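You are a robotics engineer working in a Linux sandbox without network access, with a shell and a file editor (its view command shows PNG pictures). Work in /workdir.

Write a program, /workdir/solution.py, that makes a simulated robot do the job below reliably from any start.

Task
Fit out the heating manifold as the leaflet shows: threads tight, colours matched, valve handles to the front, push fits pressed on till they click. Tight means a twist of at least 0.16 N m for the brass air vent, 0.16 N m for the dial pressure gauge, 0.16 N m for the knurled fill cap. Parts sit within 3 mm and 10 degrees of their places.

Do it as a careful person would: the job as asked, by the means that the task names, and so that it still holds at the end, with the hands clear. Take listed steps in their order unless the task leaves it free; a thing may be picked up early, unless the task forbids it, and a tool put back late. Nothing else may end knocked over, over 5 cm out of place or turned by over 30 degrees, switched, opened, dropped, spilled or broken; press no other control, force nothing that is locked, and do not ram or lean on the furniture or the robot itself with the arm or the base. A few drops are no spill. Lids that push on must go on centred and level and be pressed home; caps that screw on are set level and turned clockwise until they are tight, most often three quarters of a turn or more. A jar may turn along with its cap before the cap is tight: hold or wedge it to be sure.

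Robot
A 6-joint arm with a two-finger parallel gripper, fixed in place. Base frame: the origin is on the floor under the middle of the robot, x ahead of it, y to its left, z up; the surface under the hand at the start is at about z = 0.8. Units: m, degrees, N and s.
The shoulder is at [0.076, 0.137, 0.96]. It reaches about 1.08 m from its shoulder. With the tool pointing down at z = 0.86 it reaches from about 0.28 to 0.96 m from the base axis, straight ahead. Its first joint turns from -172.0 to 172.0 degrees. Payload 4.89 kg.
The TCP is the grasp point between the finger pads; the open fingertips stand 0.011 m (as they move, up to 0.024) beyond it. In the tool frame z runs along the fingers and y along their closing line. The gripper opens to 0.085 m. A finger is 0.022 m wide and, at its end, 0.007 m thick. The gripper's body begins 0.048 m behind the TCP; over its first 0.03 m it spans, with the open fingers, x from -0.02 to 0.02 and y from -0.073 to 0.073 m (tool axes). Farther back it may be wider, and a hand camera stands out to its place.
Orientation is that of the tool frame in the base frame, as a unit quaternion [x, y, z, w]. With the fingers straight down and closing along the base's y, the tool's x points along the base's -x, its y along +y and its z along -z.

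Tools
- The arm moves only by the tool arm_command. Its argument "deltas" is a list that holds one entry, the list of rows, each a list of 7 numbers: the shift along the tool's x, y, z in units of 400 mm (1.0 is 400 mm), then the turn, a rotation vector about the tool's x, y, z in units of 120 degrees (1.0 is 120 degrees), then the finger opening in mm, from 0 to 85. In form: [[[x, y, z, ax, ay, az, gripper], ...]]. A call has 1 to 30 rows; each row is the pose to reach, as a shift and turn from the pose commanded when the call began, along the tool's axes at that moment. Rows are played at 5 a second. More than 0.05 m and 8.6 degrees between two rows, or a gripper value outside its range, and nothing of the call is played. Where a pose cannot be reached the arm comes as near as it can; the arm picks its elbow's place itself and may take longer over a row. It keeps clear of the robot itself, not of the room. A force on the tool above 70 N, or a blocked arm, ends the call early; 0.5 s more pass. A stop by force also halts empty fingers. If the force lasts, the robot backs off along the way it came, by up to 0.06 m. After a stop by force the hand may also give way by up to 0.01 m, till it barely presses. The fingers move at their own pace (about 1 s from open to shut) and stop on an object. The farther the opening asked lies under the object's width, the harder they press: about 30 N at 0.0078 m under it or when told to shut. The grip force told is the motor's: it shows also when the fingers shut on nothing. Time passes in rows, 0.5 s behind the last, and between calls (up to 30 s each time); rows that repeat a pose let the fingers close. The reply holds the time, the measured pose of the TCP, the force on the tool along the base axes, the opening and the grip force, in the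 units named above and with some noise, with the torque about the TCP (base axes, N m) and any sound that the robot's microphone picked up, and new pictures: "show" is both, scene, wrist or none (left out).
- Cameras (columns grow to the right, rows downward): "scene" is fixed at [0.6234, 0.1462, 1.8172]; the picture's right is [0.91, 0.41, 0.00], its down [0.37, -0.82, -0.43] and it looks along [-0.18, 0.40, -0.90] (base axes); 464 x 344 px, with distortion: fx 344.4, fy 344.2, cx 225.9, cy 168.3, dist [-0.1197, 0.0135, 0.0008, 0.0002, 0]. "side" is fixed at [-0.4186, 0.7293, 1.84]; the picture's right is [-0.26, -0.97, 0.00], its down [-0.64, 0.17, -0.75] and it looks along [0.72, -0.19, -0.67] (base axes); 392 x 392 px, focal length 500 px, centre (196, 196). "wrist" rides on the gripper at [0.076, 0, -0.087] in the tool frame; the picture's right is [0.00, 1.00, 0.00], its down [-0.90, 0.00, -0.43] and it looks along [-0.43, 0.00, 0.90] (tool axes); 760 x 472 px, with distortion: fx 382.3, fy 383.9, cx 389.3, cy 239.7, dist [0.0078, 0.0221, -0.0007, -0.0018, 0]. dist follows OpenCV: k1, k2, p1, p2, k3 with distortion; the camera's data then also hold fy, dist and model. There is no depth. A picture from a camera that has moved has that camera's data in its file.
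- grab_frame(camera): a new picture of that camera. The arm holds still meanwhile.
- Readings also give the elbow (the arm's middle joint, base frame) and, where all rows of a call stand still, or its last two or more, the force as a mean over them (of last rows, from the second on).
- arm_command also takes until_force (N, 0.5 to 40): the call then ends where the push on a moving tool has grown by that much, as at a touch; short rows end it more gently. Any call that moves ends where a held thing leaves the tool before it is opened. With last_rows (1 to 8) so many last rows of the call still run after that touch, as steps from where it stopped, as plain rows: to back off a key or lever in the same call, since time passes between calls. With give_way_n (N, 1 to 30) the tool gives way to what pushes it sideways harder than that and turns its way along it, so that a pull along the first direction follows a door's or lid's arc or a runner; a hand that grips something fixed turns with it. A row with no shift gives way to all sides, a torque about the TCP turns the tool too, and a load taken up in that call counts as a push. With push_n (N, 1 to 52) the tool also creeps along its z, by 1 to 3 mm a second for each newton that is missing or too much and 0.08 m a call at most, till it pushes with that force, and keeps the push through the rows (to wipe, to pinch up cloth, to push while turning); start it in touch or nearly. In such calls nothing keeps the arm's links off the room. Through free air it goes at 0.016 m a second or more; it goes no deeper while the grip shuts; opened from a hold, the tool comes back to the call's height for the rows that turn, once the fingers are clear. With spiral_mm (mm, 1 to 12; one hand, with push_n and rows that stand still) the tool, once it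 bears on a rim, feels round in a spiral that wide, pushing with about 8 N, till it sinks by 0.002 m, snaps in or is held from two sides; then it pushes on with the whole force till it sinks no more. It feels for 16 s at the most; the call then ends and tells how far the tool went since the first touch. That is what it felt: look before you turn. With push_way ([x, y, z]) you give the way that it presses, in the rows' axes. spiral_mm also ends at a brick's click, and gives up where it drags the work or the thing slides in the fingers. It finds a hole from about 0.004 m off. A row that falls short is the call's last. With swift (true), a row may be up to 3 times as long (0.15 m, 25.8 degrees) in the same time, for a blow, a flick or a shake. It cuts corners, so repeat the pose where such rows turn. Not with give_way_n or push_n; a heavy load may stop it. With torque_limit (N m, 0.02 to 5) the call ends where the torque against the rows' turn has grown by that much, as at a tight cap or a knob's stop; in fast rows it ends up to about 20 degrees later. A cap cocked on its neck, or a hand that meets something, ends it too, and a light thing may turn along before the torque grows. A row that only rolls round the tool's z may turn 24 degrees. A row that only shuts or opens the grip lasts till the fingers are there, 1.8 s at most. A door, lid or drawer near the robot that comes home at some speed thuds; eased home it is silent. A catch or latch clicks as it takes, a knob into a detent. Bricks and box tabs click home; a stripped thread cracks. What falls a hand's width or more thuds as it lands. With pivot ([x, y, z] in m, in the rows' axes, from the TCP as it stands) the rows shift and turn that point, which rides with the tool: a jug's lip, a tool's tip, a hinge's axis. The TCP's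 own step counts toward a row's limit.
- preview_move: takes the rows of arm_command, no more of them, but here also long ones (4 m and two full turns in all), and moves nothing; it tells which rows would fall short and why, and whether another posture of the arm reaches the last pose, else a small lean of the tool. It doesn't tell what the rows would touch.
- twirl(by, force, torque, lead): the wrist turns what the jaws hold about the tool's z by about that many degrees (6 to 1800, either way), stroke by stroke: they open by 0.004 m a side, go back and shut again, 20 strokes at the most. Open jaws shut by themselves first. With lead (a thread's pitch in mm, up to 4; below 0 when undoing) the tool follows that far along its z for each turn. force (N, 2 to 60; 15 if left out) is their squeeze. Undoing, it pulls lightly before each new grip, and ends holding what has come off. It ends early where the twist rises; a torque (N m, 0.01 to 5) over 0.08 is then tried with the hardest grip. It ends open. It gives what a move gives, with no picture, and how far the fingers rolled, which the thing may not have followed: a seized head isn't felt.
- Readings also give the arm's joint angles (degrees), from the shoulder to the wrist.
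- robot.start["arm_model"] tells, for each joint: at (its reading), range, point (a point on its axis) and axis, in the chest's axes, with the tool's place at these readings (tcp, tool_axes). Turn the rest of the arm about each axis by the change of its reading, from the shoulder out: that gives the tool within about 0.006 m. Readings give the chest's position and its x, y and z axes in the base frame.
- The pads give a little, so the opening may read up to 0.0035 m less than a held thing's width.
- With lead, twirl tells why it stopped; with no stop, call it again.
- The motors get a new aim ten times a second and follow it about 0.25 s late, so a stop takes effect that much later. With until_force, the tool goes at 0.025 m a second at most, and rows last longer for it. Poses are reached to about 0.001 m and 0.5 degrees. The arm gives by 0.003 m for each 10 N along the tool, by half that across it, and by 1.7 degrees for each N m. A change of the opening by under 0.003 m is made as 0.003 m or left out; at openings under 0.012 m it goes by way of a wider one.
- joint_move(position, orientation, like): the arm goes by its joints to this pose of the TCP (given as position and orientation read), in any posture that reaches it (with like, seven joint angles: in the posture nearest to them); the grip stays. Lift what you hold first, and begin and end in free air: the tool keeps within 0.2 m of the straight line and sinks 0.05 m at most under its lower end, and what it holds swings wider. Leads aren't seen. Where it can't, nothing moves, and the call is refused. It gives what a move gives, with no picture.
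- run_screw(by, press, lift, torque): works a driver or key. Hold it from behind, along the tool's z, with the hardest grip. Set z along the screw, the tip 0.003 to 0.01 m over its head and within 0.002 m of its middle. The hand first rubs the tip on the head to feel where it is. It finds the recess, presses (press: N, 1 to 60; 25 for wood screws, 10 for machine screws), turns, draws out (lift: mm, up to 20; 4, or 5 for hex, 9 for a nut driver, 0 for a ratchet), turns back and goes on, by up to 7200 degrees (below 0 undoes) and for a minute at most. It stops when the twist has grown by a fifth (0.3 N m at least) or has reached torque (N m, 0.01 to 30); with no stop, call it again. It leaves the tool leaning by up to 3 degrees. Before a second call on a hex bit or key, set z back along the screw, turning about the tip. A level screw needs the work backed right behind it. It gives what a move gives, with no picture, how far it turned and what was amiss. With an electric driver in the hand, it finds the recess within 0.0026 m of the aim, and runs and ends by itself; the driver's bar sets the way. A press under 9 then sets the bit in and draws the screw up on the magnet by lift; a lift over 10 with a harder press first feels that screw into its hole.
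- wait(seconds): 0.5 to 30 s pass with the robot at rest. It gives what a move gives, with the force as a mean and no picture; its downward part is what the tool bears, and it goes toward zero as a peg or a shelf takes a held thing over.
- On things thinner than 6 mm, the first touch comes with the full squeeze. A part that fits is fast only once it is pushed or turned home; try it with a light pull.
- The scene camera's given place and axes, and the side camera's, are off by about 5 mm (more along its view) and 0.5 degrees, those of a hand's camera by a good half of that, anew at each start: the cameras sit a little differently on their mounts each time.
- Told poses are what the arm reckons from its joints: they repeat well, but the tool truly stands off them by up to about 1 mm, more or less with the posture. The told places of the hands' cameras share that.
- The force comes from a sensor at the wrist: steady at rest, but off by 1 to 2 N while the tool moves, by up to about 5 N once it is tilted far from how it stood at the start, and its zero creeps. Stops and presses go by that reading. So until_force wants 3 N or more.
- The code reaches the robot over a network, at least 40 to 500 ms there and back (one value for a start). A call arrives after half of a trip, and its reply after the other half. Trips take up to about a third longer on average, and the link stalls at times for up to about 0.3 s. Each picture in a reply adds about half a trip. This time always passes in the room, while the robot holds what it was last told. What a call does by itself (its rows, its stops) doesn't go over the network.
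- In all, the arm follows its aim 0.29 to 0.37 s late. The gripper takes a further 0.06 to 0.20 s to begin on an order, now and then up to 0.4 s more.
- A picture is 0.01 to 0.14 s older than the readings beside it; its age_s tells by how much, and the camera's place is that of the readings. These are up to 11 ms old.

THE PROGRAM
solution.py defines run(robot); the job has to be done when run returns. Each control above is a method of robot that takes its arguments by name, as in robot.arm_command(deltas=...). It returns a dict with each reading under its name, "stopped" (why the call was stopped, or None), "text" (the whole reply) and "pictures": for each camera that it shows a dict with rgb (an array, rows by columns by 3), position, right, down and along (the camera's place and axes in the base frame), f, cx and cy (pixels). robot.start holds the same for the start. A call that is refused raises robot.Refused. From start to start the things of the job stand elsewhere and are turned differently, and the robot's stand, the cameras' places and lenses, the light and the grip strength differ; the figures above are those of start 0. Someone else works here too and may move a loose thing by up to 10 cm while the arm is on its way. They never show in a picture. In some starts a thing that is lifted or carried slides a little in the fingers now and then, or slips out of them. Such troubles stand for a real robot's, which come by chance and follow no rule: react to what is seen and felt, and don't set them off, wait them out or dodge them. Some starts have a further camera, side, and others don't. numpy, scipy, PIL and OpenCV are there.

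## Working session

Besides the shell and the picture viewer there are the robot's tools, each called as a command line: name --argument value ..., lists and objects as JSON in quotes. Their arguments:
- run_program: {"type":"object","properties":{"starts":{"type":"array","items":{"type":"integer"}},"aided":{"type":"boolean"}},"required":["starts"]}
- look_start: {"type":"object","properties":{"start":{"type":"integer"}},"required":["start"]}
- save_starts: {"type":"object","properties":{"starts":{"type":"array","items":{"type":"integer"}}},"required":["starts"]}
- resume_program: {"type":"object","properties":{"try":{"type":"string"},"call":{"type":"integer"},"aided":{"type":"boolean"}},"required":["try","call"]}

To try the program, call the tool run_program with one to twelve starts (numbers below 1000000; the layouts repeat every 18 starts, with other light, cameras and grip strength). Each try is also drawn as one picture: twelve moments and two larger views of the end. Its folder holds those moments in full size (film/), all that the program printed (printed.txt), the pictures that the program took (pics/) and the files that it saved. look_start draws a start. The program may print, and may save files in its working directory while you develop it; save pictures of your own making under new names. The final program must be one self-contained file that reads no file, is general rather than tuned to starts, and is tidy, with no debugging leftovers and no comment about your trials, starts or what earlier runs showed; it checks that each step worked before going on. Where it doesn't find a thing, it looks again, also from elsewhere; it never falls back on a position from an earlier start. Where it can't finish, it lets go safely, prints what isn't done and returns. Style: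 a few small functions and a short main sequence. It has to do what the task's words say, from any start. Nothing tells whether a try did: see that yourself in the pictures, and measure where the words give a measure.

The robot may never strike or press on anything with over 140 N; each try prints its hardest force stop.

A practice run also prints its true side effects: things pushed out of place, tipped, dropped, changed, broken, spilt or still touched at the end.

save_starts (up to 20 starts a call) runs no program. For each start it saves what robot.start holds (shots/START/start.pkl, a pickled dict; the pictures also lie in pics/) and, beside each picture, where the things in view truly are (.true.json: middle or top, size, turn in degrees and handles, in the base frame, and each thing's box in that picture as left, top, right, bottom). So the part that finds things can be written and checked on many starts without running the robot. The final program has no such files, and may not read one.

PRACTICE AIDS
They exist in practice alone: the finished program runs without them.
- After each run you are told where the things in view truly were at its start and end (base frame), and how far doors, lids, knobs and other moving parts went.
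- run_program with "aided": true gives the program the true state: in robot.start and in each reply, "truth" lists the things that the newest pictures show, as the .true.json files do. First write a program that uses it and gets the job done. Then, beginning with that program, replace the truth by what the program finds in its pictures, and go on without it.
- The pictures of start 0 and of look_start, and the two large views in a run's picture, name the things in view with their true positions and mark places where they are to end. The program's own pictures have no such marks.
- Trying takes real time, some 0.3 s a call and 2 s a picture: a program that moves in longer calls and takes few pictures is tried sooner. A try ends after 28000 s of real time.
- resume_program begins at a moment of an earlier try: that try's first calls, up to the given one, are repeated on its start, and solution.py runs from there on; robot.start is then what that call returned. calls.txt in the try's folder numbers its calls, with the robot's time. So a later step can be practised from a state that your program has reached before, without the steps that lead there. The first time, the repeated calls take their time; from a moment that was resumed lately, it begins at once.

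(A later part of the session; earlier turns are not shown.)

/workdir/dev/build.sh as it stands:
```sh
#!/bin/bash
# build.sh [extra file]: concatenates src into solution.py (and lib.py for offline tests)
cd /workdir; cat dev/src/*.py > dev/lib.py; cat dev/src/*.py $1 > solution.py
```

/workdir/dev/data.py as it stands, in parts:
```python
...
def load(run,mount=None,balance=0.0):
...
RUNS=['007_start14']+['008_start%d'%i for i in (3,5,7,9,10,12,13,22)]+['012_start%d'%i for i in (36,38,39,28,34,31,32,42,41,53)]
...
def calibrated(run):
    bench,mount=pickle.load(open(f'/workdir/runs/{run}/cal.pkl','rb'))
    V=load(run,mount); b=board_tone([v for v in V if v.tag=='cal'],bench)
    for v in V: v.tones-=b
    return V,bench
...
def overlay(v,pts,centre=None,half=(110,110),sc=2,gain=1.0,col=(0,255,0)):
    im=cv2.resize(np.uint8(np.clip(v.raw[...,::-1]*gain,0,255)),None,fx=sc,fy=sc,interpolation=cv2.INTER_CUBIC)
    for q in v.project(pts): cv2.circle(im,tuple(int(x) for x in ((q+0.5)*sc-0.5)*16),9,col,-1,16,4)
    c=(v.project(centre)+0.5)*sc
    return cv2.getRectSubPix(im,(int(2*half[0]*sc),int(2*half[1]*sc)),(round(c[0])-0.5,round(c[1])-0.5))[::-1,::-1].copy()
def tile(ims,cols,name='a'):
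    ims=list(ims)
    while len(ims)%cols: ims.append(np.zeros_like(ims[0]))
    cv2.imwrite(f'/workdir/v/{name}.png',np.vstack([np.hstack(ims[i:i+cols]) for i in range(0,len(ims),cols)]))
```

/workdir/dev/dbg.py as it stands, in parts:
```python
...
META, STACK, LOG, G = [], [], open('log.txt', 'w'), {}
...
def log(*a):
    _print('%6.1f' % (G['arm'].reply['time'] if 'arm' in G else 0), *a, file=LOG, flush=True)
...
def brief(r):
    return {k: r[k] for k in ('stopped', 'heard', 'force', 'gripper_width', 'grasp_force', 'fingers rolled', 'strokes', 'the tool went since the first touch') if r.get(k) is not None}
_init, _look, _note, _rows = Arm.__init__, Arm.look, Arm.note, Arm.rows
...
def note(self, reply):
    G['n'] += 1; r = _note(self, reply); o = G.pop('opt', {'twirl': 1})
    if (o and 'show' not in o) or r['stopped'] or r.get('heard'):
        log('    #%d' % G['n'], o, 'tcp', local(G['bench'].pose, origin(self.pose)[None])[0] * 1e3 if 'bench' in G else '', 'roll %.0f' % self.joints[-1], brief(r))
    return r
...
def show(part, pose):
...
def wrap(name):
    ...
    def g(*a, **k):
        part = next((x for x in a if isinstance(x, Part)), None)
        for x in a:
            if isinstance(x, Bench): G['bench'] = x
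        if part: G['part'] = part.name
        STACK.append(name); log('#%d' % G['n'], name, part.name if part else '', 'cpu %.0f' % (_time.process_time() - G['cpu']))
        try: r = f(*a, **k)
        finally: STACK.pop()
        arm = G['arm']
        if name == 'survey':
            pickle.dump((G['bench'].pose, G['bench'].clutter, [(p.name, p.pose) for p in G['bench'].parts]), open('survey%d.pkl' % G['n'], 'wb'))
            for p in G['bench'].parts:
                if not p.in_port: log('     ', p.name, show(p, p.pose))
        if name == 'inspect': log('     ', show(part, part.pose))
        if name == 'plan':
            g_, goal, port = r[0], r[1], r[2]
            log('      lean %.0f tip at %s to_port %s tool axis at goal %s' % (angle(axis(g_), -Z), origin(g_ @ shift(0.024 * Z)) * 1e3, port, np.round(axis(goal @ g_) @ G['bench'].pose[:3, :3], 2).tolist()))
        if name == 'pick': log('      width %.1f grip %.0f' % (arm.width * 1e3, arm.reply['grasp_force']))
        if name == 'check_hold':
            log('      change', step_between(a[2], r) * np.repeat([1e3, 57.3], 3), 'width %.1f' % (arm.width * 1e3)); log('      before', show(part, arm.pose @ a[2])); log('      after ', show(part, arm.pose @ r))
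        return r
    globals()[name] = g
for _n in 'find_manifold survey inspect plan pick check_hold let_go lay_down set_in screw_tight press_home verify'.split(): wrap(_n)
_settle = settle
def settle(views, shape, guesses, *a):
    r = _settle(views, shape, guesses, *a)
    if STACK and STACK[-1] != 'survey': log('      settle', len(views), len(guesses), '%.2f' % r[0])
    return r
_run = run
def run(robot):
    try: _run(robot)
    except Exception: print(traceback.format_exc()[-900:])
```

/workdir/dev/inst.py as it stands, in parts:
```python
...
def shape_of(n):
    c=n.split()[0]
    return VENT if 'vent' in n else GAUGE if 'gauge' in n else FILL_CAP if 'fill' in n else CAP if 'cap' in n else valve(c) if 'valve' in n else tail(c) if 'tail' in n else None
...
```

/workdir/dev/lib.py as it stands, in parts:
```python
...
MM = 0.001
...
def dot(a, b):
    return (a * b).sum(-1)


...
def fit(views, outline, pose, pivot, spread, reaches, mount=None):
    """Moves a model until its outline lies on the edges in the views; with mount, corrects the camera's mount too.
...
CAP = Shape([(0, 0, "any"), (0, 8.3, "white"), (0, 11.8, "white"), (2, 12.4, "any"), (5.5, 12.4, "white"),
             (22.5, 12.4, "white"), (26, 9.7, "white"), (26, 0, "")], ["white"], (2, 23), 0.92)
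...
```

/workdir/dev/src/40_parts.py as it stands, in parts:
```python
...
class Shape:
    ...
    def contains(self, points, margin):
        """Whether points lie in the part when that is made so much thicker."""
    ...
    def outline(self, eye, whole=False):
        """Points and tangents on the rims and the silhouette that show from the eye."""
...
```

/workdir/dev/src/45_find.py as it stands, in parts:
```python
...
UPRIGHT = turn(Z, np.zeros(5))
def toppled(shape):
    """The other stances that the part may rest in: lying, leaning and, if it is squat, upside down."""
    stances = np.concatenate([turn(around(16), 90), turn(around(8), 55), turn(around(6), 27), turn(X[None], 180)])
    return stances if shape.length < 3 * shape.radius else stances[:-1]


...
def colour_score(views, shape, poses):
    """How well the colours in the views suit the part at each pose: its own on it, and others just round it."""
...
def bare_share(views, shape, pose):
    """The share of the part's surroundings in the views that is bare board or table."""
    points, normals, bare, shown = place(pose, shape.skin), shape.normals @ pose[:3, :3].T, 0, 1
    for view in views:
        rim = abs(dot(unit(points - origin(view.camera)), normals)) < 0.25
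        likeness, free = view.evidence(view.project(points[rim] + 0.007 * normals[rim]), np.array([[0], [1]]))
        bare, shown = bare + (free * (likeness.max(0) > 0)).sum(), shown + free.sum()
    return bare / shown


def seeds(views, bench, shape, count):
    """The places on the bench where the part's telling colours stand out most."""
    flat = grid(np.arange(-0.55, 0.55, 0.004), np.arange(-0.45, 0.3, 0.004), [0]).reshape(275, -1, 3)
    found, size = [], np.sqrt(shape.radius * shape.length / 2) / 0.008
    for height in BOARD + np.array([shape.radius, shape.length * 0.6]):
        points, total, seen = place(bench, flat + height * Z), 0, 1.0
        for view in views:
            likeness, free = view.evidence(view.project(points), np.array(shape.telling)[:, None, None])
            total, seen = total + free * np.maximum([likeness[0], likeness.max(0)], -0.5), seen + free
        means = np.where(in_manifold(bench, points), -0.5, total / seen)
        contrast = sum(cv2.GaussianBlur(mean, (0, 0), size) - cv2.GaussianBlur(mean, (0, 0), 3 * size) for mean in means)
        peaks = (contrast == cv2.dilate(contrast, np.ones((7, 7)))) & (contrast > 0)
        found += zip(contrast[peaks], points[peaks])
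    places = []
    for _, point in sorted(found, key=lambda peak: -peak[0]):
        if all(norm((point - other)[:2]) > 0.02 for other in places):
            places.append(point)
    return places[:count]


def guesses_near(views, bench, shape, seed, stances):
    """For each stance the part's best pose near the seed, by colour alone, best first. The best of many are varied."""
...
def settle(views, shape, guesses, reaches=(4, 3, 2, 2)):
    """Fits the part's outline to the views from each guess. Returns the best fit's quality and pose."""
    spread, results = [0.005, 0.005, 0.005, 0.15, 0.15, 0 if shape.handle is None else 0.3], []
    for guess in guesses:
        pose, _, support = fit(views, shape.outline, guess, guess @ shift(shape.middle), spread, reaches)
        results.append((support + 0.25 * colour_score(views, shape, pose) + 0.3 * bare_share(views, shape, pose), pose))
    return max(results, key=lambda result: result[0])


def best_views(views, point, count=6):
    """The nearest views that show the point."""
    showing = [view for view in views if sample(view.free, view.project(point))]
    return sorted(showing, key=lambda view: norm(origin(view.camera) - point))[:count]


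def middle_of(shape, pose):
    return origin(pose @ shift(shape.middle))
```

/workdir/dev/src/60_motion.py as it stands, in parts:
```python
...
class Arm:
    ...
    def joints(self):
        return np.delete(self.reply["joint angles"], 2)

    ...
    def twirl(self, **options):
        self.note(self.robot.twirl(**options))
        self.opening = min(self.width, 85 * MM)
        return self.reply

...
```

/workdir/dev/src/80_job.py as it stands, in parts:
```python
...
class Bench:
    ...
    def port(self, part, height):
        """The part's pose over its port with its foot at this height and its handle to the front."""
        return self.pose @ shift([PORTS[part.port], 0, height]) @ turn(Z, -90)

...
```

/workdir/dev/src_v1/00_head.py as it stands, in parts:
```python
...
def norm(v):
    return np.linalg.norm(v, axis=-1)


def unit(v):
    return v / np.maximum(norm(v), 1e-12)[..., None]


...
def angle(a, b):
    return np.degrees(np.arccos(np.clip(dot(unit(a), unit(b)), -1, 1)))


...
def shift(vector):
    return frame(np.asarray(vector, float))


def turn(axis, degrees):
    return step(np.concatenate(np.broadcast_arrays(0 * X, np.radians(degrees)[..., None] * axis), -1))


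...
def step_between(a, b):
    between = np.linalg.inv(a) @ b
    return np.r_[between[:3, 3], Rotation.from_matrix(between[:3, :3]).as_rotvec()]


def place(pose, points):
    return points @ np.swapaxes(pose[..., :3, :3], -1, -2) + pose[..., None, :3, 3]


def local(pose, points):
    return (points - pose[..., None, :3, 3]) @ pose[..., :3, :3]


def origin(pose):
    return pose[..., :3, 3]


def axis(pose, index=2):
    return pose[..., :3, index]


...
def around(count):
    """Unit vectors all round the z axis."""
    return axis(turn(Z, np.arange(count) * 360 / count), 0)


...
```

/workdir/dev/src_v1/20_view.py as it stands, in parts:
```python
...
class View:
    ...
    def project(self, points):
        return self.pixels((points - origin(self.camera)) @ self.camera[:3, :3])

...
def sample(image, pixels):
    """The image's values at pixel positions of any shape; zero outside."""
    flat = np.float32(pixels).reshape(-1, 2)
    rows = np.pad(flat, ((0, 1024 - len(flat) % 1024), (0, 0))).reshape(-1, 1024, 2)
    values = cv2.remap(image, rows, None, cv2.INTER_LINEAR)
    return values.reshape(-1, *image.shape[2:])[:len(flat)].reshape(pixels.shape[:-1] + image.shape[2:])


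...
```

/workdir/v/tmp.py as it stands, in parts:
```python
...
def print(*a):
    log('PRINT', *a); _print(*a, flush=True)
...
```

resume_program --try "009_start8" --call 100 --aided true

```text
start 8: the program ran to its end; ended at 486 s after 32 calls; force stops 0; side effects: none; picture: runs/013_start8/film.png
truly, at the start (base frame, m): brass air vent middle [0.203, 0.647, 0.825], turned -1.0 degrees; dial pressure gauge middle [0.147, 0.744, 0.831], turned -149.0 degrees; knurled fill cap middle [0.444, 0.368, 0.817], turned 53.0 degrees; red push fit valve middle [0.231, 0.743, 0.839], turned -45.0 degrees; blue push fit valve middle [0.28, 0.793, 0.839], turned -45.0 degrees; yellow push fit valve middle [0.181, 0.694, 0.839], turned -45.0 degrees; red banded pipe tail middle [0.64, 0.421, 0.854], turned -45.0 degrees; blue banded pipe tail middle [0.562, 0.343, 0.854], turned -45.0 degrees; yellow banded pipe tail middle [0.601, 0.382, 0.854], turned -45.0 degrees; white push fit cap middle [0.419, 0.325, 0.822], turned 31.0 degrees; white push fit cap middle [0.503, 0.353, 0.822], turned 116.0 degrees; white push fit cap middle [0.551, 0.282, 0.822], turned -102.0 degrees; heating manifold middle [0.421, 0.562, 0.851], turned -45.0 degrees; manifold kit board middle [0.396, 0.538, 0.819], turned -45.0 degrees; manifold leaflet middle [0.574, 0.736, 0.933], turned -48.0 degrees; arbor press ram middle [0.781, 0.456, 0.99], slid to -0.0 (shut 0.0, open 0.04)
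truly, at the end (base frame, m): brass air vent middle [0.318, 0.665, 0.903], turned -110.0 degrees; dial pressure gauge middle [0.482, 0.5, 0.891], turned 124.0 degrees; knurled fill cap middle [0.444, 0.368, 0.817], turned 52.0 degrees; red push fit valve middle [0.231, 0.743, 0.839], turned -45.0 degrees; blue push fit valve middle [0.281, 0.793, 0.839], turned -45.0 degrees; yellow push fit valve middle [0.182, 0.694, 0.839], turned -45.0 degrees; red banded pipe tail middle [0.64, 0.421, 0.854], turned -45.0 degrees; blue banded pipe tail middle [0.562, 0.343, 0.854], turned -45.0 degrees; yellow banded pipe tail middle [0.601, 0.382, 0.854], turned -45.0 degrees; white push fit cap middle [0.419, 0.325, 0.822], turned 31.0 degrees; white push fit cap middle [0.502, 0.353, 0.822], turned 116.0 degrees; white push fit cap middle [0.551, 0.282, 0.822], turned -102.0 degrees; heating manifold middle [0.42, 0.562, 0.851], turned -45.0 degrees; manifold kit board middle [0.396, 0.538, 0.819], turned -45.0 degrees; manifold leaflet middle [0.574, 0.736, 0.933], turned -48.0 degrees; arbor press ram middle [0.781, 0.456, 0.99], slid to -0.0 (shut 0.0, open 0.04)
truly, parts that move: arbor press ram slides from 0 (shut) to 40 (open) mm: -0 at the start, -0 to -0 on the way, -0 at the end; drill driver chuck turns from 0 (shut) to 360 (open) degrees: -0 at the start, -0 to -0 on the way, -0 at the end; drill driver direction switch slides from 0 (shut) to 8 (open) mm: 0 at the start, 0 to 0 on the way, 0 at the end; smoke detector test button slides from 0 (shut) to 4 (open) mm: -0 at the start, -0 to -0 on the way, -0 at the end; glue gun switch turns from -8 (shut) to 8 (open) degrees: -8 at the start, -8 to -8 on the way, -8 at the end; fluted dowel slides from 0 (shut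) to 25 (open) mm: 0 at the start, 0 to 0 on the way, 0 at the end
[0.05, -0.03, 0.01] [0.4817, 0.4999, 0.9236]
gauge before [(130.0, 0.891)]
[(0.9, 0.3), (2.4, 0.3), (3.9, 0.29), (5.3, 0.32), 124.0, (6.3, 0.59), (7.7, 0.67), (9.1, 0.67), (11.0, 0.61), 124.0, (12.3, 0.6), (14.2, 0.33), (15.5, 0.4), (17.0, 0.5), 124.0, (18.4, 0.58), (19.8, 0.69), (21.0, 0.77), (22.2, 0.78), 124.0, (24.2, 0.74), (25.6, 0.59), (26.9, 0.68), (28.5, 0.55), 124.0, (30.3, 0.55), (32.2, 0.34)]
after [(124.0, 0.891)]
```

```bash
cd /workdir
cd dev; python - <<'E'
s=open('dbg.py').read()
s=s.replace("""        log('    #%d' % G['n'], o, 'tcp', local(G['bench'].pose, origin(self.pose)[None])[0] * 1e3 if 'bench' in G else '', 'roll %.0f' % self.joints[-1], brief(r))""",
"""        at = self.pose if self.held is None else self.pose @ self.held
        log('    #%d' % G['n'], {k: v for k, v in o.items() if k != 'push_way'}, 'tcp' if self.held is None else 'foot', local(G['bench'].pose, origin(at)[None])[0] * 1e3 if 'bench' in G else '', 'roll %.0f' % self.joints[-1], brief(r))""")
s=s.replace("""    return {k: r[k] for k in ('stopped', 'heard', 'force', 'gripper_width', 'grasp_force', 'fingers rolled', 'strokes', 'the tool went since the first touch') if r.get(k) is not None}""",
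"""    d = {k[:7]: r[k] for k in ('stopped', 'heard', 'force', 'gripper_width', 'fingers rolled', 'strokes', 'the tool went since the first touch') if r.get(k) is not None}
    if 'stopped' in d: d['stopped'] = d['stopped'].split('; the commanded')[0].replace('the force on the tool changed by as much as was asked', 'F').replace('stopped in ', '')
    return ' '.join('%s=%s' % kv for kv in d.items())""")
s=s.replace("""        try: r = f(*a, **k)
""","""        before = G['arm'].held
        try: r = f(*a, **k)
""")
s=s.replace("""step_between(a[2], r) * np.repeat([1e3, 57.3], 3), 'width %.1f' % (arm.width * 1e3)); log('      before', show(part, arm.pose @ a[2])); log('      after ', show(part, arm.pose @ r))""",
"""step_between(before, arm.held) * np.repeat([1e3, 57.3], 3), 'width %.1f' % (arm.width * 1e3)); log('      before', show(part, arm.pose @ before)); log('      after ', show(part, arm.pose @ arm.held))""")
s=s.replace("screw_tight press_home verify'","screw_tight press_home verify free_hand turn_to_front'")
s=s.replace("""    if STACK and STACK[-1] != 'survey': log('      settle', len(views), len(guesses), '%.2f' % r[0])
""","""    if STACK and STACK[-1] != 'survey': log('      settle', len(views), len(guesses), '%.2f' % r[0])
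    if STACK and STACK[-1] == 'verify':
        part = next(p for p in G['bench'].parts if p.name == G['part'])
        log('      VERIFY', part.name, '%.2f' % r[0], step_between(G['bench'].port(part, part.seat) @ shift(shape.middle), r[1] @ shift(shape.middle)) * np.repeat([1e3, 57.3], 3), show(part, r[1]).split('|')[-1])
""")
s=s.replace("""_run = run
""","""_search = search
def search(views, bench, shape, count, hints):
    ranked, last = bench.ranked, []
    def spy(shape, fits):
        last[:] = ranked(shape, fits); return last
    bench.ranked = spy
    try: return _search(views, bench, shape, count, hints)
    finally:
        del bench.ranked
        log('      search', next(p.name for p in bench.parts if p.shape is shape), [(round(float(q), 2), np.int32(local(bench.pose, middle_of(shape, p)[None])[0, :2] * 1e3).tolist()) for q, p in last[:count + 2]])
_run = run
""")
open('dbg.py','w').write(s)
E
ps aux | grep bench1 | head -3 | cut -c1-100; cat b1.log
```

```text
(no output)
```

```bash
cd /workdir/dev; sleep 100; cat b1.log; ps aux | grep bench1 | wc -l; cp lib_snapshot.py lib.py; OMP_NUM_THREADS=1 python t5.py | grep -v "0.5, 0\]\|0.35, 0,\|0.15, 0,\|0.25, 0, 0, 0" | cut -c1-330; cat collect.py | tail -25
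```

```text
1
== vent 19 missed [] bad hits []
  true min [0.313 1.335 0.441 0.574 0.639] med [0.407 1.603 0.652 0.81  0.935]
   [1, 0.25, 0, 0.3, 0] true low [0.941 0.942 0.955] med 1.05 false high [0.561 0.501 0.474 0.468]
   false start34 brass  [-316.  -68.   26.] [0.209 0.581 0.519 0.69  0.875]
   false start38 brass  [-198. -250.   16.] [0.184 0.455 0.558 0.675 0.818]
   false start53 brass  [  31. -133.   25.] [ 0.207 -0.027  0.773  0.855  0.945]
   true  start3 brass  [ -90. -310.   -0.] [0.348 1.558 0.607 0.683 0.96 ] 90
   true  start12 brass  [-320.   12.    9.] [0.427 1.335 0.557 0.646 0.639] 90
== gauge 19 missed [] bad hits []
  true min [0.332 0.312 0.467 0.537 0.711] med [0.589 0.615 0.636 0.687 0.829]
   [1, 0.25, 0, 0.3, 0] true low [0.785 0.837 0.847] med 0.94 false high [0.48  0.479 0.476 0.47 ]
   false start10 dial p [-156.  -21.   14.] [0.173 0.831 0.117 0.327 0.537]
   false start36 dial p [157. -19.  17.] [0.162 0.844 0.195 0.341 0.476]
   false start34 dial p [-157.  -21.   15.] [0.151 0.833 0.285 0.37  0.418]
   true  start39 dial p [-239. -206.    7.] [0.413 0.671 0.582 0.679 0.711] 92
   true  start38 dial p [-146. -171.   17.] [0.588 0.393 0.467 0.537 0.752] 0
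== fill 19 missed [] bad hits [('start32', np.float64(1.1), [0.002, 24.447])]
  true min [0.608 1.177 0.787 0.876 0.928] med [0.677 1.895 0.949 0.989 0.998]
   [1, 0.25, 0, 0.3, 0] true low [1.256 1.289 1.323] med 1.43 false high [1.064 1.029 0.996 0.995]
   false start34 knurle [-317.  -67.    9.] [0.293 1.908 0.702 0.978 0.994]
   false start36 knurle [-324.   24.    8.] [0.342 1.585 0.749 0.972 0.924]
   false start42 knurle [-233. -152.   11.] [0.283 1.681 0.707 0.973 1.   ]
   true  start14 knurle [ -48. -185.   -3.] [0.692 1.177 0.818 0.9   0.943] 27
   true  start38 knurle [  58. -258.   -6.] [0.626 1.528 0.793 0.938 0.994] 0
== valve 57 missed [] bad hits []
  true min [0.379 0.504 0.339 0.428 0.476] med [0.555 0.919 0.655 0.799 0.935]
   [1, 0.25, 0, 0.3, 0] true low [0.806 0.848 0.85 ] med 1.01 false high [0.643 0.624 0.614 0.612]
   false start5 yellow [-300.  168.    1.] [0.208 1.063 0.527 0.565 0.563]
   false start9 yellow [-297.  175.   -7.] [0.189 0.882 0.669 0.714 0.719]
   false start13 yellow [-299.  169.    1.] [0.186 0.924 0.632 0.657 0.663]
   true  start39 yellow [-262.  -69.   24.] [0.485 0.504 0.531 0.647 0.776] 0
   true  start3 yellow [-262.  -69.   23.] [0.475 0.719 0.578 0.644 0.79 ] 0
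== tail 57 missed [] bad hits []
  true min [0.285 1.341 0.408 0.599 0.662] med [0.431 1.804 0.784 0.873 0.859]
   [1, 0.25, 0, 0.3, 0] true low [0.929 0.992 1.018] med 1.14 false high [1.026 0.918 0.908 0.907]
   false start31 yellow [-296.  190.    4.] [0.671 0.925 0.09  0.413 0.575]
   false start42 yellow [-298.  198.   -4.] [0.629 0.626 0.167 0.444 0.585]
   false start34 yellow [-290.  199.   -4.] [0.606 0.563 0.268 0.534 0.647]
   true  start41 yellow [254.   1.  37.] [0.285 1.584 0.81  0.829 0.836] 0
   true  start22 yellow [256.  -0.  39.] [0.362 1.456 0.854 0.887 0.884] 0
== cap 57 missed [] bad hits [('start14', np.float64(1.04), [0.003, 90.519]), ('start5', np.float64(1.09), [0.002, 90.86]), ('start5', np.float64(1.04), [0.002, 88.722]), ('start22', np.float64(1.07), [0.001, 87.052]), ('start41', np.float64(1.02), [0.002, 90.874])]
  true min [0.432 1.455 0.529 0.604 0.709] med [0.671 1.953 0.944 0.991 0.997]
   [1, 0.25, 0, 0.3, 0] true low [1.061 1.224 1.269] med 1.45 false high [1.001 0.984 0.971 0.967]
   false start31 white  [-165.  137.    1.] [0.433 1.552 0.521 0.6   0.649]
   false start34 white  [189. 140.   1.] [0.4   1.533 0.535 0.627 0.68 ]
   false start28 white  [203. 133.   4.] [0.469 1.591 0.303 0.393 0.512]
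   true  start41 white  [ 230. -201.   -3.] [0.432 1.766 0.746 0.624 1.   ] 90
   true  start41 white  [  66. -206.   -4.] [0.491 1.772 0.866 0.967 0.947] 90

def run(robot):
    try:
        arm = Arm(robot); STACK.append('cal')
        bench = find_manifold(arm); G['bench'] = bench
        STACK.append('survey')
        arm.grip(0)
        room, stops = bench.room(), SURVEY_STOPS + RANDOM.uniform(-0.02, 0.02)
        views = [view for x in stops for view in arm.visit(room, bench.at(x, -0.1), 0.46, 0, 14)]
        views += [view for x in stops[::-1] for view in arm.visit(room, bench.at(x, 0.03, 0.06), 0.47, 0, -14)]
        things = {(t['name'], tuple(np.round(t['centre'], 2))): t for m in META for t in m['truth']}
        pickle.dump((bench.pose, list(things.values())), open('things.pkl', 'wb'))
        pickle.dump((bench.pose, arm.mount), open('cal.pkl', 'wb'))
        bench.clutter = point_cloud(views, bench.pose); del views
        arm.grip(0.085)
        T = [t for t in things.values() if any(k in t['name'] for k in ('vent', 'gauge', 'cap', 'valve', 'tail'))]
        for t in sorted(T, key=lambda t: -local(bench.pose, np.array([t['centre']]))[0, 0]):
            STACK.append(t['name'])
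            for yaw in (-50, 50): arm.visit(bench.room(), np.array(t['centre']), 0.2, yaw)
    except Exception: print(traceback.format_exc()[-600:])
```

```bash
cd /workdir/dev; cat > t8.py <<'E'
from data import *
R=pickle.load(open('cands.pkl','rb'))
def grp(n): return 'fill' if 'fill' in n else n.split()[-1]
for w in ([1,.25,0,.3,0],[1,.4,0,.4,0],[1,.4,0,.6,0],[1,.5,0,.5,0],[1,.3,0,.6,0],[1,.4,.5,0,0],[1,.3,.5,0,0]):
  print(w)
  for g in 'vent gauge fill valve tail cap'.split():
    rows=[r for r in R if grp(r['name'])==g]
    qt=np.array([r['f'] for r in rows if r['kind']=='true'])@w; qf=np.array([r['f'] for r in rows if r['kind']=='false'])@w
    print('   %5s'%g,'true',np.sort(qt)[:3],'med %.2f'%np.median(qt),'false',np.sort(qf)[::-1][:3],'gap/med %.2f'%((qt.min()-qf.max())/np.median(qt)))
E
python t8.py; cat > t9.py <<'E'
from data import *
from inst import shape_of
R=pickle.load(open('cands.pkl','rb')); ims=[]
sel=[r for r in R if r['kind']=='false' and 'tail' in r['name'] and r['q']>0.95][:2]+[r for r in R if r['kind']=='false' and 'white' in r['name'] and r['q']>0.97][:2]+[r for r in R if r['kind']=='hit' and 'white' in r['name'] and r['err'][1]>60 and r['err'][1]<120][:4]
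for r in sel:
    V,b=calibrated(r['run']); s=shape_of(r['name']); c=middle_of(s,r['pose']); v=best_views([v for v in V if v.tag=='survey'],c)[0]
    ims.append(overlay(v,place(r['pose'],s.outline(local(r['pose'],origin(v.camera)[None])[0])[0]),c,(50,50),3)); print(r['run'],r['name'],r['q'],r['kind'])
tile(ims,4)
E
OMP_NUM_THREADS=1 python t9.py
```

```text
[1, 0.25, 0, 0.3, 0]
    vent true [0.941 0.942 0.955] med 1.05 false [0.561 0.501 0.474] gap/med 0.36
   gauge true [0.785 0.837 0.847] med 0.94 false [0.48  0.479 0.476] gap/med 0.32
    fill true [1.256 1.289 1.323] med 1.43 false [1.064 1.029 0.996] gap/med 0.13
   valve true [0.806 0.848 0.85 ] med 1.01 false [0.643 0.624 0.614] gap/med 0.16
    tail true [0.929 0.992 1.018] med 1.14 false [1.026 0.918 0.908] gap/med -0.09
     cap true [1.061 1.224 1.269] med 1.45 false [1.001 0.984 0.971] gap/med 0.04
[1, 0.4, 0, 0.4, 0]
    vent true [1.22  1.242 1.244] med 1.37 false [0.717 0.636 0.608] gap/med 0.37
   gauge true [0.953 0.96  0.968] med 1.11 false [0.642 0.637 0.636] gap/med 0.28
    fill true [1.523 1.612 1.617] med 1.80 false [1.448 1.364 1.354] gap/med 0.04
   valve true [0.946 1.015 1.021] med 1.23 false [0.859 0.827 0.824] gap/med 0.07
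    tail true [1.25  1.299 1.318] med 1.50 false [1.206 1.056 1.047] gap/med 0.03
     cap true [1.388 1.587 1.6  ] med 1.84 false [1.294 1.264 1.262] gap/med 0.05
[1, 0.4, 0, 0.6, 0]
    vent true [1.349 1.381 1.409] med 1.50 false [0.855 0.772 0.732] gap/med 0.33
   gauge true [1.067 1.089 1.095] med 1.24 false [0.705 0.705 0.701] gap/med 0.29
    fill true [1.703 1.799 1.804] med 1.98 false [1.643 1.559 1.546] gap/med 0.03
   valve true [1.075 1.15  1.174] med 1.37 false [0.972 0.97  0.959] gap/med 0.08
    tail true [1.415 1.477 1.487] med 1.67 false [1.289 1.152 1.145] gap/med 0.08
     cap true [1.513 1.721 1.753] med 2.03 false [1.414 1.389 1.358] gap/med 0.05
[1, 0.5, 0, 0.5, 0]
    vent true [1.418 1.468 1.47 ] med 1.62 false [0.844 0.749 0.711] gap/med 0.35
   gauge true [1.053 1.063 1.088] med 1.25 false [0.758 0.755 0.752] gap/med 0.24
    fill true [1.73  1.841 1.858] med 2.08 false [1.736 1.625 1.625] gap/med -0.00
   valve true [1.061 1.152 1.157] med 1.39 false [1.022 0.988 0.987] gap/med 0.03
    tail true [1.491 1.533 1.537] med 1.78 false [1.34  1.163 1.155] gap/med 0.09
     cap true [1.627 1.837 1.861] med 2.13 false [1.51  1.48  1.461] gap/med 0.06
[1, 0.3, 0, 0.6, 0]
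    vent true [1.216 1.225 1.257] med 1.35 false [0.797 0.726 0.723] gap/med 0.31
   gauge true [1.022 1.028 1.064] med 1.18 false [0.622 0.62  0.618] gap/med 0.34
    fill true [1.585 1.647 1.659] med 1.82 false [1.452 1.4   1.371] gap/med 0.07
   valve true [1.025 1.078 1.117] med 1.27 false [0.882 0.866 0.862] gap/med 0.11
    tail true [1.257 1.322 1.331] med 1.48 false [1.196 1.096 1.083] gap/med 0.04
     cap true [1.336 1.545 1.567] med 1.84 false [1.259 1.236 1.206] gap/med 0.04
[1, 0.4, 0.5, 0, 0]
    vent true [1.24  1.259 1.275] med 1.38 false [0.701 0.646 0.637] gap/med 0.39
   gauge true [0.972 0.979 1.04 ] med 1.13 false [0.626 0.6   0.597] gap/med 0.31
    fill true [1.572 1.633 1.672] med 1.88 false [1.408 1.35  1.348] gap/med 0.09
   valve true [0.953 0.974 1.026] med 1.21 false [0.897 0.876 0.872] gap/med 0.05
    tail true [1.323 1.352 1.361] med 1.54 false [1.086 1.018 0.997] gap/med 0.15
     cap true [1.511 1.608 1.627] med 1.92 false [1.315 1.3   1.298] gap/med 0.10
[1, 0.3, 0.5, 0, 0]
    vent true [1.106 1.114 1.119] med 1.23 false [0.643 0.6   0.598] gap/med 0.38
   gauge true [0.905 0.939 0.971] med 1.08 false [0.543 0.538 0.526] gap/med 0.34
    fill true [1.454 1.48  1.527] med 1.70 false [1.217 1.192 1.172] gap/med 0.14
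   valve true [0.898 0.902 0.969] med 1.12 false [0.79  0.788 0.779] gap/med 0.10
    tail true [1.165 1.194 1.201] med 1.35 false [0.994 0.942 0.942] gap/med 0.13
     cap true [1.335 1.422 1.433] med 1.72 false [1.16  1.145 1.144] gap/med 0.10
012_start34 yellow banded pipe tail 0.9926466921769936 false
012_start31 yellow banded pipe tail 1.0144018603568363 false
012_start28 white push fit cap 0.980782355991983 false
012_start34 white push fit cap 0.9866850110541627 false
007_start14 white push fit cap 1.0433753680245035 hit
008_start5 white push fit cap 1.0943824268288904 hit
008_start5 white push fit cap 1.0383019102123567 hit
008_start22 white push fit cap 1.0654102029243782 hit
```

View /workdir/v/a.png

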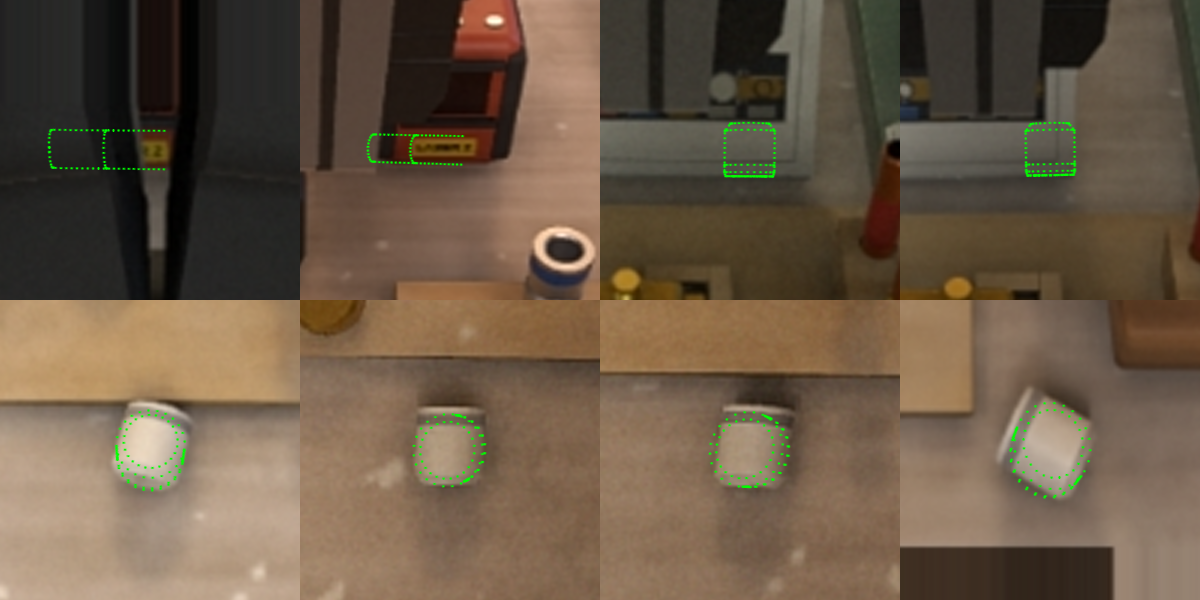

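```bash
cd /workdir/dev; python - <<'E'
def sub(f,a,b):
    s=open(f).read(); assert s.count(a)==1,(f,a,s.count(a)); open(f,'w').write(s.replace(a,b))
f='src/45_find.py'
sub(f,'0.007 * normals[rim]','0.003 * normals[rim]')
sub(f,'support + 0.25 * colour_score(views, shape, pose) + 0.3 * bare_share','support + 0.3 * colour_score(views, shape, pose) + 0.5 * bare_share')
E
./build.sh dev/dbg.py; cat > bench3.py <<'E'
# close-up qualities: true instances, wrong stances, and false candidates as far as close-ups show them
from data import *
from inst import shape_of
I=pickle.load(open('inst.pkl','rb')); C=pickle.load(open('cands.pkl','rb'))
def grp(n): return 'fill' if 'fill' in n else n.split()[-1]
def one(run):
    V,bench=calibrated(run); S=[v for v in V if v.tag not in('survey','cal')]; rows=[]
    for k,(p,t) in I.items():
        if k[0]!=run: continue
        shape=shape_of(k[1]); c=middle_of(shape,p)
        own=[v for v in S if v.tag==k[1]]
        near=sorted(best_views(own,c),key=lambda v:angle(axis(v.camera),c-origin(v.camera)))[:2]
        if len(near)<2: continue
        q,pose=settle(near,shape,[p]); rows.append((grp(k[1]),'true',q,run,k[1],t['tilt']))
        if t['tilt']>20:
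            q,pose=settle(near,shape,guesses_near(near,bench,shape,c,UPRIGHT)[1]); q,pose=settle(near,shape,[pose])
            if angle(axis(pose),axis(p))>20: rows.append((grp(k[1]),'stance',q,run,k[1],t['tilt']))
    for r in C:
        if r['run']==run and r['kind']=='false':
            shape=shape_of(r['name']); c=middle_of(shape,r['pose'])
            if np.dot(r['f'],[1,.3,.5,0,0])<dict(vent=.5,gauge=.45,fill=1.05,valve=.65,tail=.8,cap=1.0)[grp(r['name'])]: continue
            near=[v for v in best_views(S,c,2) if norm(origin(v.camera)-c)<0.3]
            if len(near)==2:
                q,pose=settle(near,shape,[r['pose'],*guesses_near(near,bench,shape,c,toppled(shape))[1]]); q,pose=settle(near,shape,[pose])
                if all(norm(middle_of(shape,pose)-middle_of(shape,p))>0.015 for k,(p,t) in I.items() if k[0]==run and k[1]==r['name']):
                    other=[k[1] for k,(p,t) in I.items() if k[0]==run and shape_of(k[1]).contains(local(p,place(pose,shape.skin)),0.002).mean()>0.3]
                    rows.append((grp(r['name']),'inpart' if other else 'false',q,run,r['name'],np.round(r['at']*1e3).tolist()))
    return rows
if __name__=='__main__':
    from multiprocessing import Pool
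    R=sum(Pool(2).map(one,RUNS,1),[]); pickle.dump(R,open('close.pkl','wb'))
    for g in 'vent gauge fill valve tail cap'.split():
        print('==',g)
        for kind in ('true','stance','false','inpart'):
            L=sorted([r for r in R if r[0]==g and r[1]==kind],key=lambda r:r[2]*(1 if kind=='true' else -1))
            if L: print('  ',kind,len(L),'med %.2f'%np.median([r[2] for r in L]),[('%.2f'%r[2],r[3][9:],r[4][:3],r[5]) for r in L[:4]])
E
time OMP_NUM_THREADS=1 python bench3.py
```

```text
== vent
   true 19 med 1.33 [('1.06', '9', 'bra', 90), ('1.12', '12', 'bra', 90), ('1.14', '39', 'bra', 90), ('1.20', '3', 'bra', 90)]
   stance 17 med 0.44 [('0.54', '12', 'bra', 90), ('0.51', '14', 'bra', 90), ('0.50', '31', 'bra', 90), ('0.50', '32', 'bra', 90)]
   false 16 med 0.52 [('0.67', '53', 'bra', [31.0, -133.0, 25.0]), ('0.65', '5', 'bra', [20.0, -158.0, 24.0]), ('0.60', '28', 'bra', [-137.0, 37.0, 9.0]), ('0.57', '41', 'bra', [17.0, -164.0, 22.0])]
== gauge
   true 19 med 1.28 [('0.94', '28', 'dia', 92), ('0.94', '10', 'dia', 92), ('1.02', '39', 'dia', 92), ('1.12', '41', 'dia', 0)]
   stance 6 med 0.27 [('0.32', '14', 'dia', 57), ('0.32', '32', 'dia', 57), ('0.27', '10', 'dia', 92), ('0.26', '3', 'dia', 92)]
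   false 8 med 0.42 [('0.53', '36', 'dia', [-153.0, -21.0, 16.0]), ('0.47', '53', 'dia', [-425.0, 124.0, 8.0]), ('0.44', '36', 'dia', [-424.0, 128.0, 7.0]), ('0.42', '34', 'dia', [-157.0, -21.0, 15.0])]
== fill
   true 19 med 1.63 [('1.25', '14', 'knu', 27), ('1.28', '32', 'knu', 27), ('1.32', '38', 'knu', 0), ('1.47', '39', 'knu', 0)]
   stance 1 med 1.25 [('1.25', '32', 'knu', 27)]
   inpart 6 med 0.99 [('1.19', '53', 'knu', [-312.0, 6.0, 7.0]), ('1.11', '34', 'knu', [-317.0, -67.0, 9.0]), ('0.99', '36', 'knu', [-324.0, 24.0, 8.0]), ('0.99', '42', 'knu', [-233.0, -152.0, 11.0])]
== valve
   true 41 med 1.15 [('0.96', '41', 'yel', 0), ('1.03', '36', 'yel', 0), ('1.07', '5', 'red', 0), ('1.07', '32', 'yel', 0)]
   stance 5 med 0.57 [('0.65', '31', 'yel', 90), ('0.57', '13', 'yel', 90), ('0.57', '12', 'blu', 90), ('0.47', '39', 'red', 90)]
   false 5 med 0.63 [('0.74', '34', 'yel', [-296.0, 169.0, -3.0]), ('0.73', '31', 'yel', [-296.0, 171.0, -2.0]), ('0.63', '12', 'yel', [-300.0, 170.0, 0.0]), ('0.54', '42', 'yel', [-298.0, 169.0, -2.0])]
== tail
   true 39 med 1.57 [('1.23', '41', 'yel', 0), ('1.24', '36', 'blu', 0), ('1.26', '41', 'blu', 0), ('1.38', '39', 'blu', 0)]
   false 5 med 0.61 [('0.78', '38', 'red', [256.0, -54.0, 37.0]), ('0.63', '34', 'yel', [-290.0, 199.0, -4.0]), ('0.61', '39', 'red', [255.0, -55.0, 38.0]), ('0.52', '31', 'yel', [-296.0, 190.0, 4.0])]
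   inpart 10 med 0.77 [('1.00', '42', 'red', [255.0, -55.0, 38.0]), ('0.97', '13', 'red', [255.0, -54.0, 38.0]), ('0.83', '53', 'red', [255.0, -54.0, 38.0]), ('0.79', '34', 'red', [256.0, -54.0, 40.0])]
== cap
   true 57 med 1.60 [('0.84', '38', 'whi', 0), ('1.08', '41', 'whi', 90), ('1.10', '12', 'whi', 90), ('1.11', '41', 'whi', 90)]
   stance 10 med 1.02 [('1.23', '22', 'whi', 90), ('1.16', '14', 'whi', 90), ('1.13', '5', 'whi', 90), ('1.12', '9', 'whi', 88)]
   false 10 med 1.00 [('1.23', '41', 'whi', [106.0, 135.0, 3.0]), ('1.11', '39', 'whi', [168.0, 145.0, 0.0]), ('1.05', '28', 'whi', [203.0, 133.0, 4.0]), ('1.05', '31', 'whi', [-165.0, 137.0, 1.0])]
   inpart 1 med 0.96 [('0.96', '14', 'whi', [-154.0, -217.0, 0.0])]
real	0m44.517s
user	1m20.264s
sys	0m3.566s
```

```bash
cd /workdir/dev; cat > t9.py <<'E'
from data import *
from inst import shape_of
I=pickle.load(open('inst.pkl','rb')); ims=[]
for run in ['012_start38','012_start41','008_start12','008_start22','007_start14','008_start5','012_start39','012_start36']:
    V,bench=calibrated(run); S=[v for v in V if v.tag not in('survey','cal')]
    for k,(p,t) in I.items():
        if k[0]!=run or 'white' not in k[1]: continue
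        shape=CAP; c=middle_of(shape,p); own=[v for v in S if v.tag==k[1]]
        near=sorted(best_views(own,c),key=lambda v:angle(axis(v.camera),c-origin(v.camera)))[:2]
        q,pose=settle(near,shape,[p])
        q1,p1=settle(near,shape,guesses_near(near,bench,shape,c,UPRIGHT)[1]); q2,p2=settle(near,shape,[p1,*guesses_near(near,bench,shape,c,toppled(shape))[1]]); q2,p2=settle(near,shape,[p2])
        sup=fit(near,shape.outline,pose,pose,[1e-5]*6,[2])[2]
        print(run,t['tilt'],'q %.2f = sup %.2f col %.2f bare %.2f'%(q,sup,colour_score(near,shape,pose),bare_share(near,shape,pose)),'| upright %.2f'%q1,'| all %.2f ang %.0f'%(q2,angle(axis(p2),axis(p))), '*' if q<1.25 else '')
        if q<1.25:
            for v in near: ims.append(overlay(v,place(pose,shape.outline(local(pose,origin(v.camera)[None])[0])[0]),c,(50,50),3))
tile(ims[:16],4)
E
OMP_NUM_THREADS=1 python t9.py
```

```text
012_start38 0 q 1.55 = sup 0.64 col 1.71 bare 0.74 | upright 1.54 | all 1.56 ang 1 
012_start38 0 q 0.84 = sup 0.55 col 0.25 bare 0.45 | upright 0.90 | all 0.89 ang 1 *
012_start38 0 q 1.62 = sup 0.70 col 1.44 bare 0.97 | upright 1.64 | all 1.65 ang 0 
012_start41 90 q 1.08 = sup 0.39 col 1.02 bare 0.81 | upright 0.86 | all 1.13 ang 3 *
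012_start41 0 q 1.15 = sup 0.49 col 1.03 bare 0.71 | upright 1.20 | all 1.22 ang 2 *
012_start41 90 q 1.11 = sup 0.39 col 1.13 bare 0.76 | upright 0.86 | all 1.14 ang 1 *
008_start12 0 q 1.67 = sup 0.67 col 1.91 bare 0.88 | upright 1.70 | all 1.71 ang 1 
008_start12 0 q 1.32 = sup 0.58 col 1.35 bare 0.66 | upright 1.37 | all 1.36 ang 1 
008_start12 90 q 1.10 = sup 0.56 col 1.15 bare 0.38 | upright 0.92 | all 1.10 ang 179 *
008_start22 0 q 1.74 = sup 0.65 col 2.00 bare 0.99 | upright 1.75 | all 1.73 ang 1 
008_start22 0 q 1.53 = sup 0.57 col 1.82 bare 0.81 | upright 1.54 | all 1.51 ang 3 
008_start22 90 q 1.60 = sup 0.66 col 1.96 bare 0.69 | upright 1.24 | all 1.58 ang 1 
007_start14 0 q 1.61 = sup 0.68 col 1.45 bare 0.99 | upright 1.71 | all 1.71 ang 2 
007_start14 0 q 1.44 = sup 0.61 col 1.51 bare 0.78 | upright 1.49 | all 1.47 ang 4 
007_start14 90 q 1.37 = sup 0.50 col 1.71 bare 0.69 | upright 1.15 | all 1.39 ang 1 
008_start5 90 q 1.38 = sup 0.53 col 1.41 bare 0.83 | upright 1.02 | all 1.39 ang 1 
008_start5 0 q 1.62 = sup 0.64 col 1.94 bare 0.80 | upright 1.67 | all 1.68 ang 1 
008_start5 90 q 1.52 = sup 0.55 col 1.86 bare 0.78 | upright 1.13 | all 1.55 ang 0 
012_start39 0 q 1.44 = sup 0.69 col 1.28 bare 0.76 | upright 1.49 | all 1.46 ang 2 
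012_start39 0 q 1.47 = sup 0.61 col 1.35 bare 0.99 | upright 1.55 | all 1.52 ang 2 
012_start39 0 q 1.52 = sup 0.59 col 1.43 bare 0.98 | upright 1.55 | all 1.53 ang 2 
012_start36 0 q 1.50 = sup 0.64 col 1.32 bare 0.98 | upright 1.52 | all 1.50 ang 1 
012_start36 0 q 1.53 = sup 0.58 col 1.71 bare 0.88 | upright 1.56 | all 1.57 ang 4 
012_start36 0 q 1.17 = sup 0.58 col 0.75 bare 0.78 | upright 1.28 | all 1.26 ang 1 *
```

View /workdir/v/a.png

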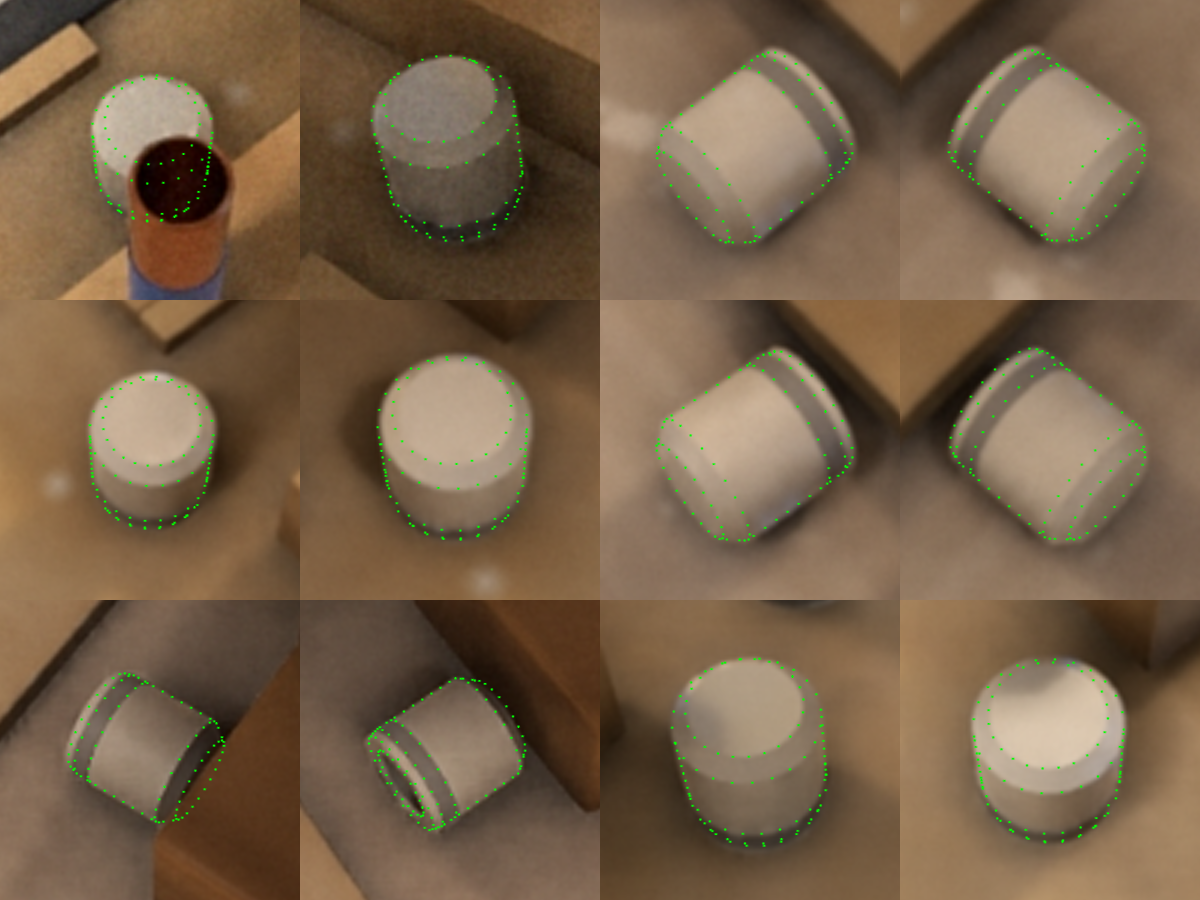

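```bash
cd /workdir/dev; python - <<'E'
def sub(f,a,b):
    s=open(f).read(); assert s.count(a)==1,(f,a,s.count(a)); open(f,'w').write(s.replace(a,b))
f='src/45_find.py'
sub(f,'''def seeds(views''','''def ring_contrast(views, pose):
    """How much darker a cap is at the grey ring by its foot than just above and below it, which tells its ends apart."""
    outward, contrasts = around(36), [0.0]
    rings = place(pose, outward * CAP.radius + np.array([1, 3.7, 9])[:, None, None] * MM * Z)
    for view in views:
        pixels = view.project(rings)
        below, ring, above = sample(view.tones, pixels)[..., 0]
        shown = dot(unit(origin(view.camera) - rings[1]), outward @ pose[:3, :3].T) * sample(view.free, pixels[1]) > 0.2
        contrasts += np.clip(np.minimum(above, below + 0.15) - ring, -0.1, 0.3)[shown].tolist()
    return np.mean(contrasts)


def seeds(views''')
sub(f,'''        results.append((support + 0.3 * colour_score(views, shape, pose) + 0.5 * bare_share(views, shape, pose), pose))
''','''        quality = support + 0.3 * colour_score(views, shape, pose) + 0.5 * bare_share(views, shape, pose)
        results.append((quality + (1.5 * ring_contrast(views, pose) if shape is CAP else 0), pose))
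''')
E
./build.sh dev/dbg.py; cat > t10.py <<'E'
from data import *
I=pickle.load(open('inst.pkl','rb')); C=pickle.load(open('cands.pkl','rb'))
def flip(shape,p): return p@shift(shape.middle)@turn(X,180)@shift(-shape.middle)
def one(run):
    V,bench=calibrated(run); S=[v for v in V if v.tag not in('survey','cal')]; W=[v for v in V if v.tag=='survey']; out=[]
    for k,(p,t) in I.items():
        if k[0]!=run or 'white' not in k[1]: continue
        shape=CAP; c=middle_of(shape,p); own=[v for v in S if v.tag==k[1]]
        row=[run[9:],t['tilt']]
        for near in (sorted(best_views(own,c),key=lambda v:angle(axis(v.camera),c-origin(v.camera)))[:2],best_views(W,c)):
            q,pose=settle(near,shape,[p]); qf,pf=settle(near,shape,[flip(shape,p)]); qf,pf=settle(near,shape,[pf])
            qu,pu=settle(near,shape,guesses_near(near,bench,shape,c,UPRIGHT)[1])
            row+=[q,ring_contrast(near,pose),qf,ring_contrast(near,pf),qu]
        out.append(('true',row))
    for r in C:
        if r['run']==run and r['kind']=='false' and 'white' in r['name'] and np.dot(r['f'],[1,.3,.5,0,0])>1.0:
            c=middle_of(CAP,r['pose']); near=[v for v in best_views(S,c,2) if norm(origin(v.camera)-c)<0.3]
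            out.append(('false',[run[9:],settle(best_views(W,c),CAP,[r['pose']])[0],settle(near,CAP,[r['pose'],*guesses_near(near,bench,CAP,c,toppled(CAP))[1]])[0] if len(near)==2 else 0]))
    return out
if __name__=='__main__':
    from multiprocessing import Pool
    R=sum(Pool(2).map(one,RUNS,1),[])
    T=[r for k,r in R if k=='true']
    for r in T:
        if r[1]>20 or r[2]<1.4 or r[2]-r[4]<0.25: print(r[:2],np.array(r[2:7]),np.array(r[7:]))
    A=np.array([r[2:] for r in T]); print('min',A.min(0),'\nmed',np.median(A,0))
    F=[r for k,r in R if k=='false']; print(np.sort([r[1] for r in F])[::-1][:6],np.sort([r[2] for r in F])[::-1][:6])
E
OMP_NUM_THREADS=1 python t10.py
```

```text
['14', 90] [ 1.777  0.274  1.113 -0.018  1.305] [1.976 0.283 1.387 0.003 1.449]
['5', 90] [ 1.816  0.29   1.094 -0.019  1.074] [ 2.09   0.286  1.45  -0.002  1.469]
['5', 90] [ 1.944  0.285  1.138 -0.001  1.171] [ 2.001  0.289  1.373 -0.015  1.479]
['9', 88] [ 1.851  0.287  1.166 -0.014  1.158] [ 1.844  0.271  1.243 -0.01   1.203]
['12', 90] [ 1.449  0.23   0.78  -0.095  0.943] [ 1.854  0.272  1.18  -0.098  1.173]
['22', 90] [ 2.028  0.283  1.186 -0.039  1.329] [ 2.129  0.283  1.441 -0.051  1.332]
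['38', 0] [ 0.955  0.079  0.481 -0.017  1.002] [ 1.733  0.085  1.193 -0.087  1.747]
['32', 90] [1.714 0.283 1.116 0.028 1.209] [1.842 0.282 1.339 0.002 1.39 ]
['41', 90] [1.494 0.279 0.919 0.012 0.971] [1.905 0.281 1.349 0.008 1.322]
['41', 90] [1.478 0.247 0.955 0.013 0.925] [ 1.749  0.277  1.16  -0.003  1.255]
['53', 90] [ 1.803  0.284  0.971 -0.016  1.101] [ 1.927  0.29   1.237 -0.019  1.209]
min [ 0.955  0.016  0.481 -0.096  0.925  1.67   0.044  1.16  -0.098  1.173] 
med [ 1.823  0.172  1.173 -0.045  1.852  1.902  0.092  1.373 -0.087  1.893]
[1.146 1.134 1.11  1.106 1.096 1.091] [1.22  1.162 1.123 1.104 1.1   1.072]
```

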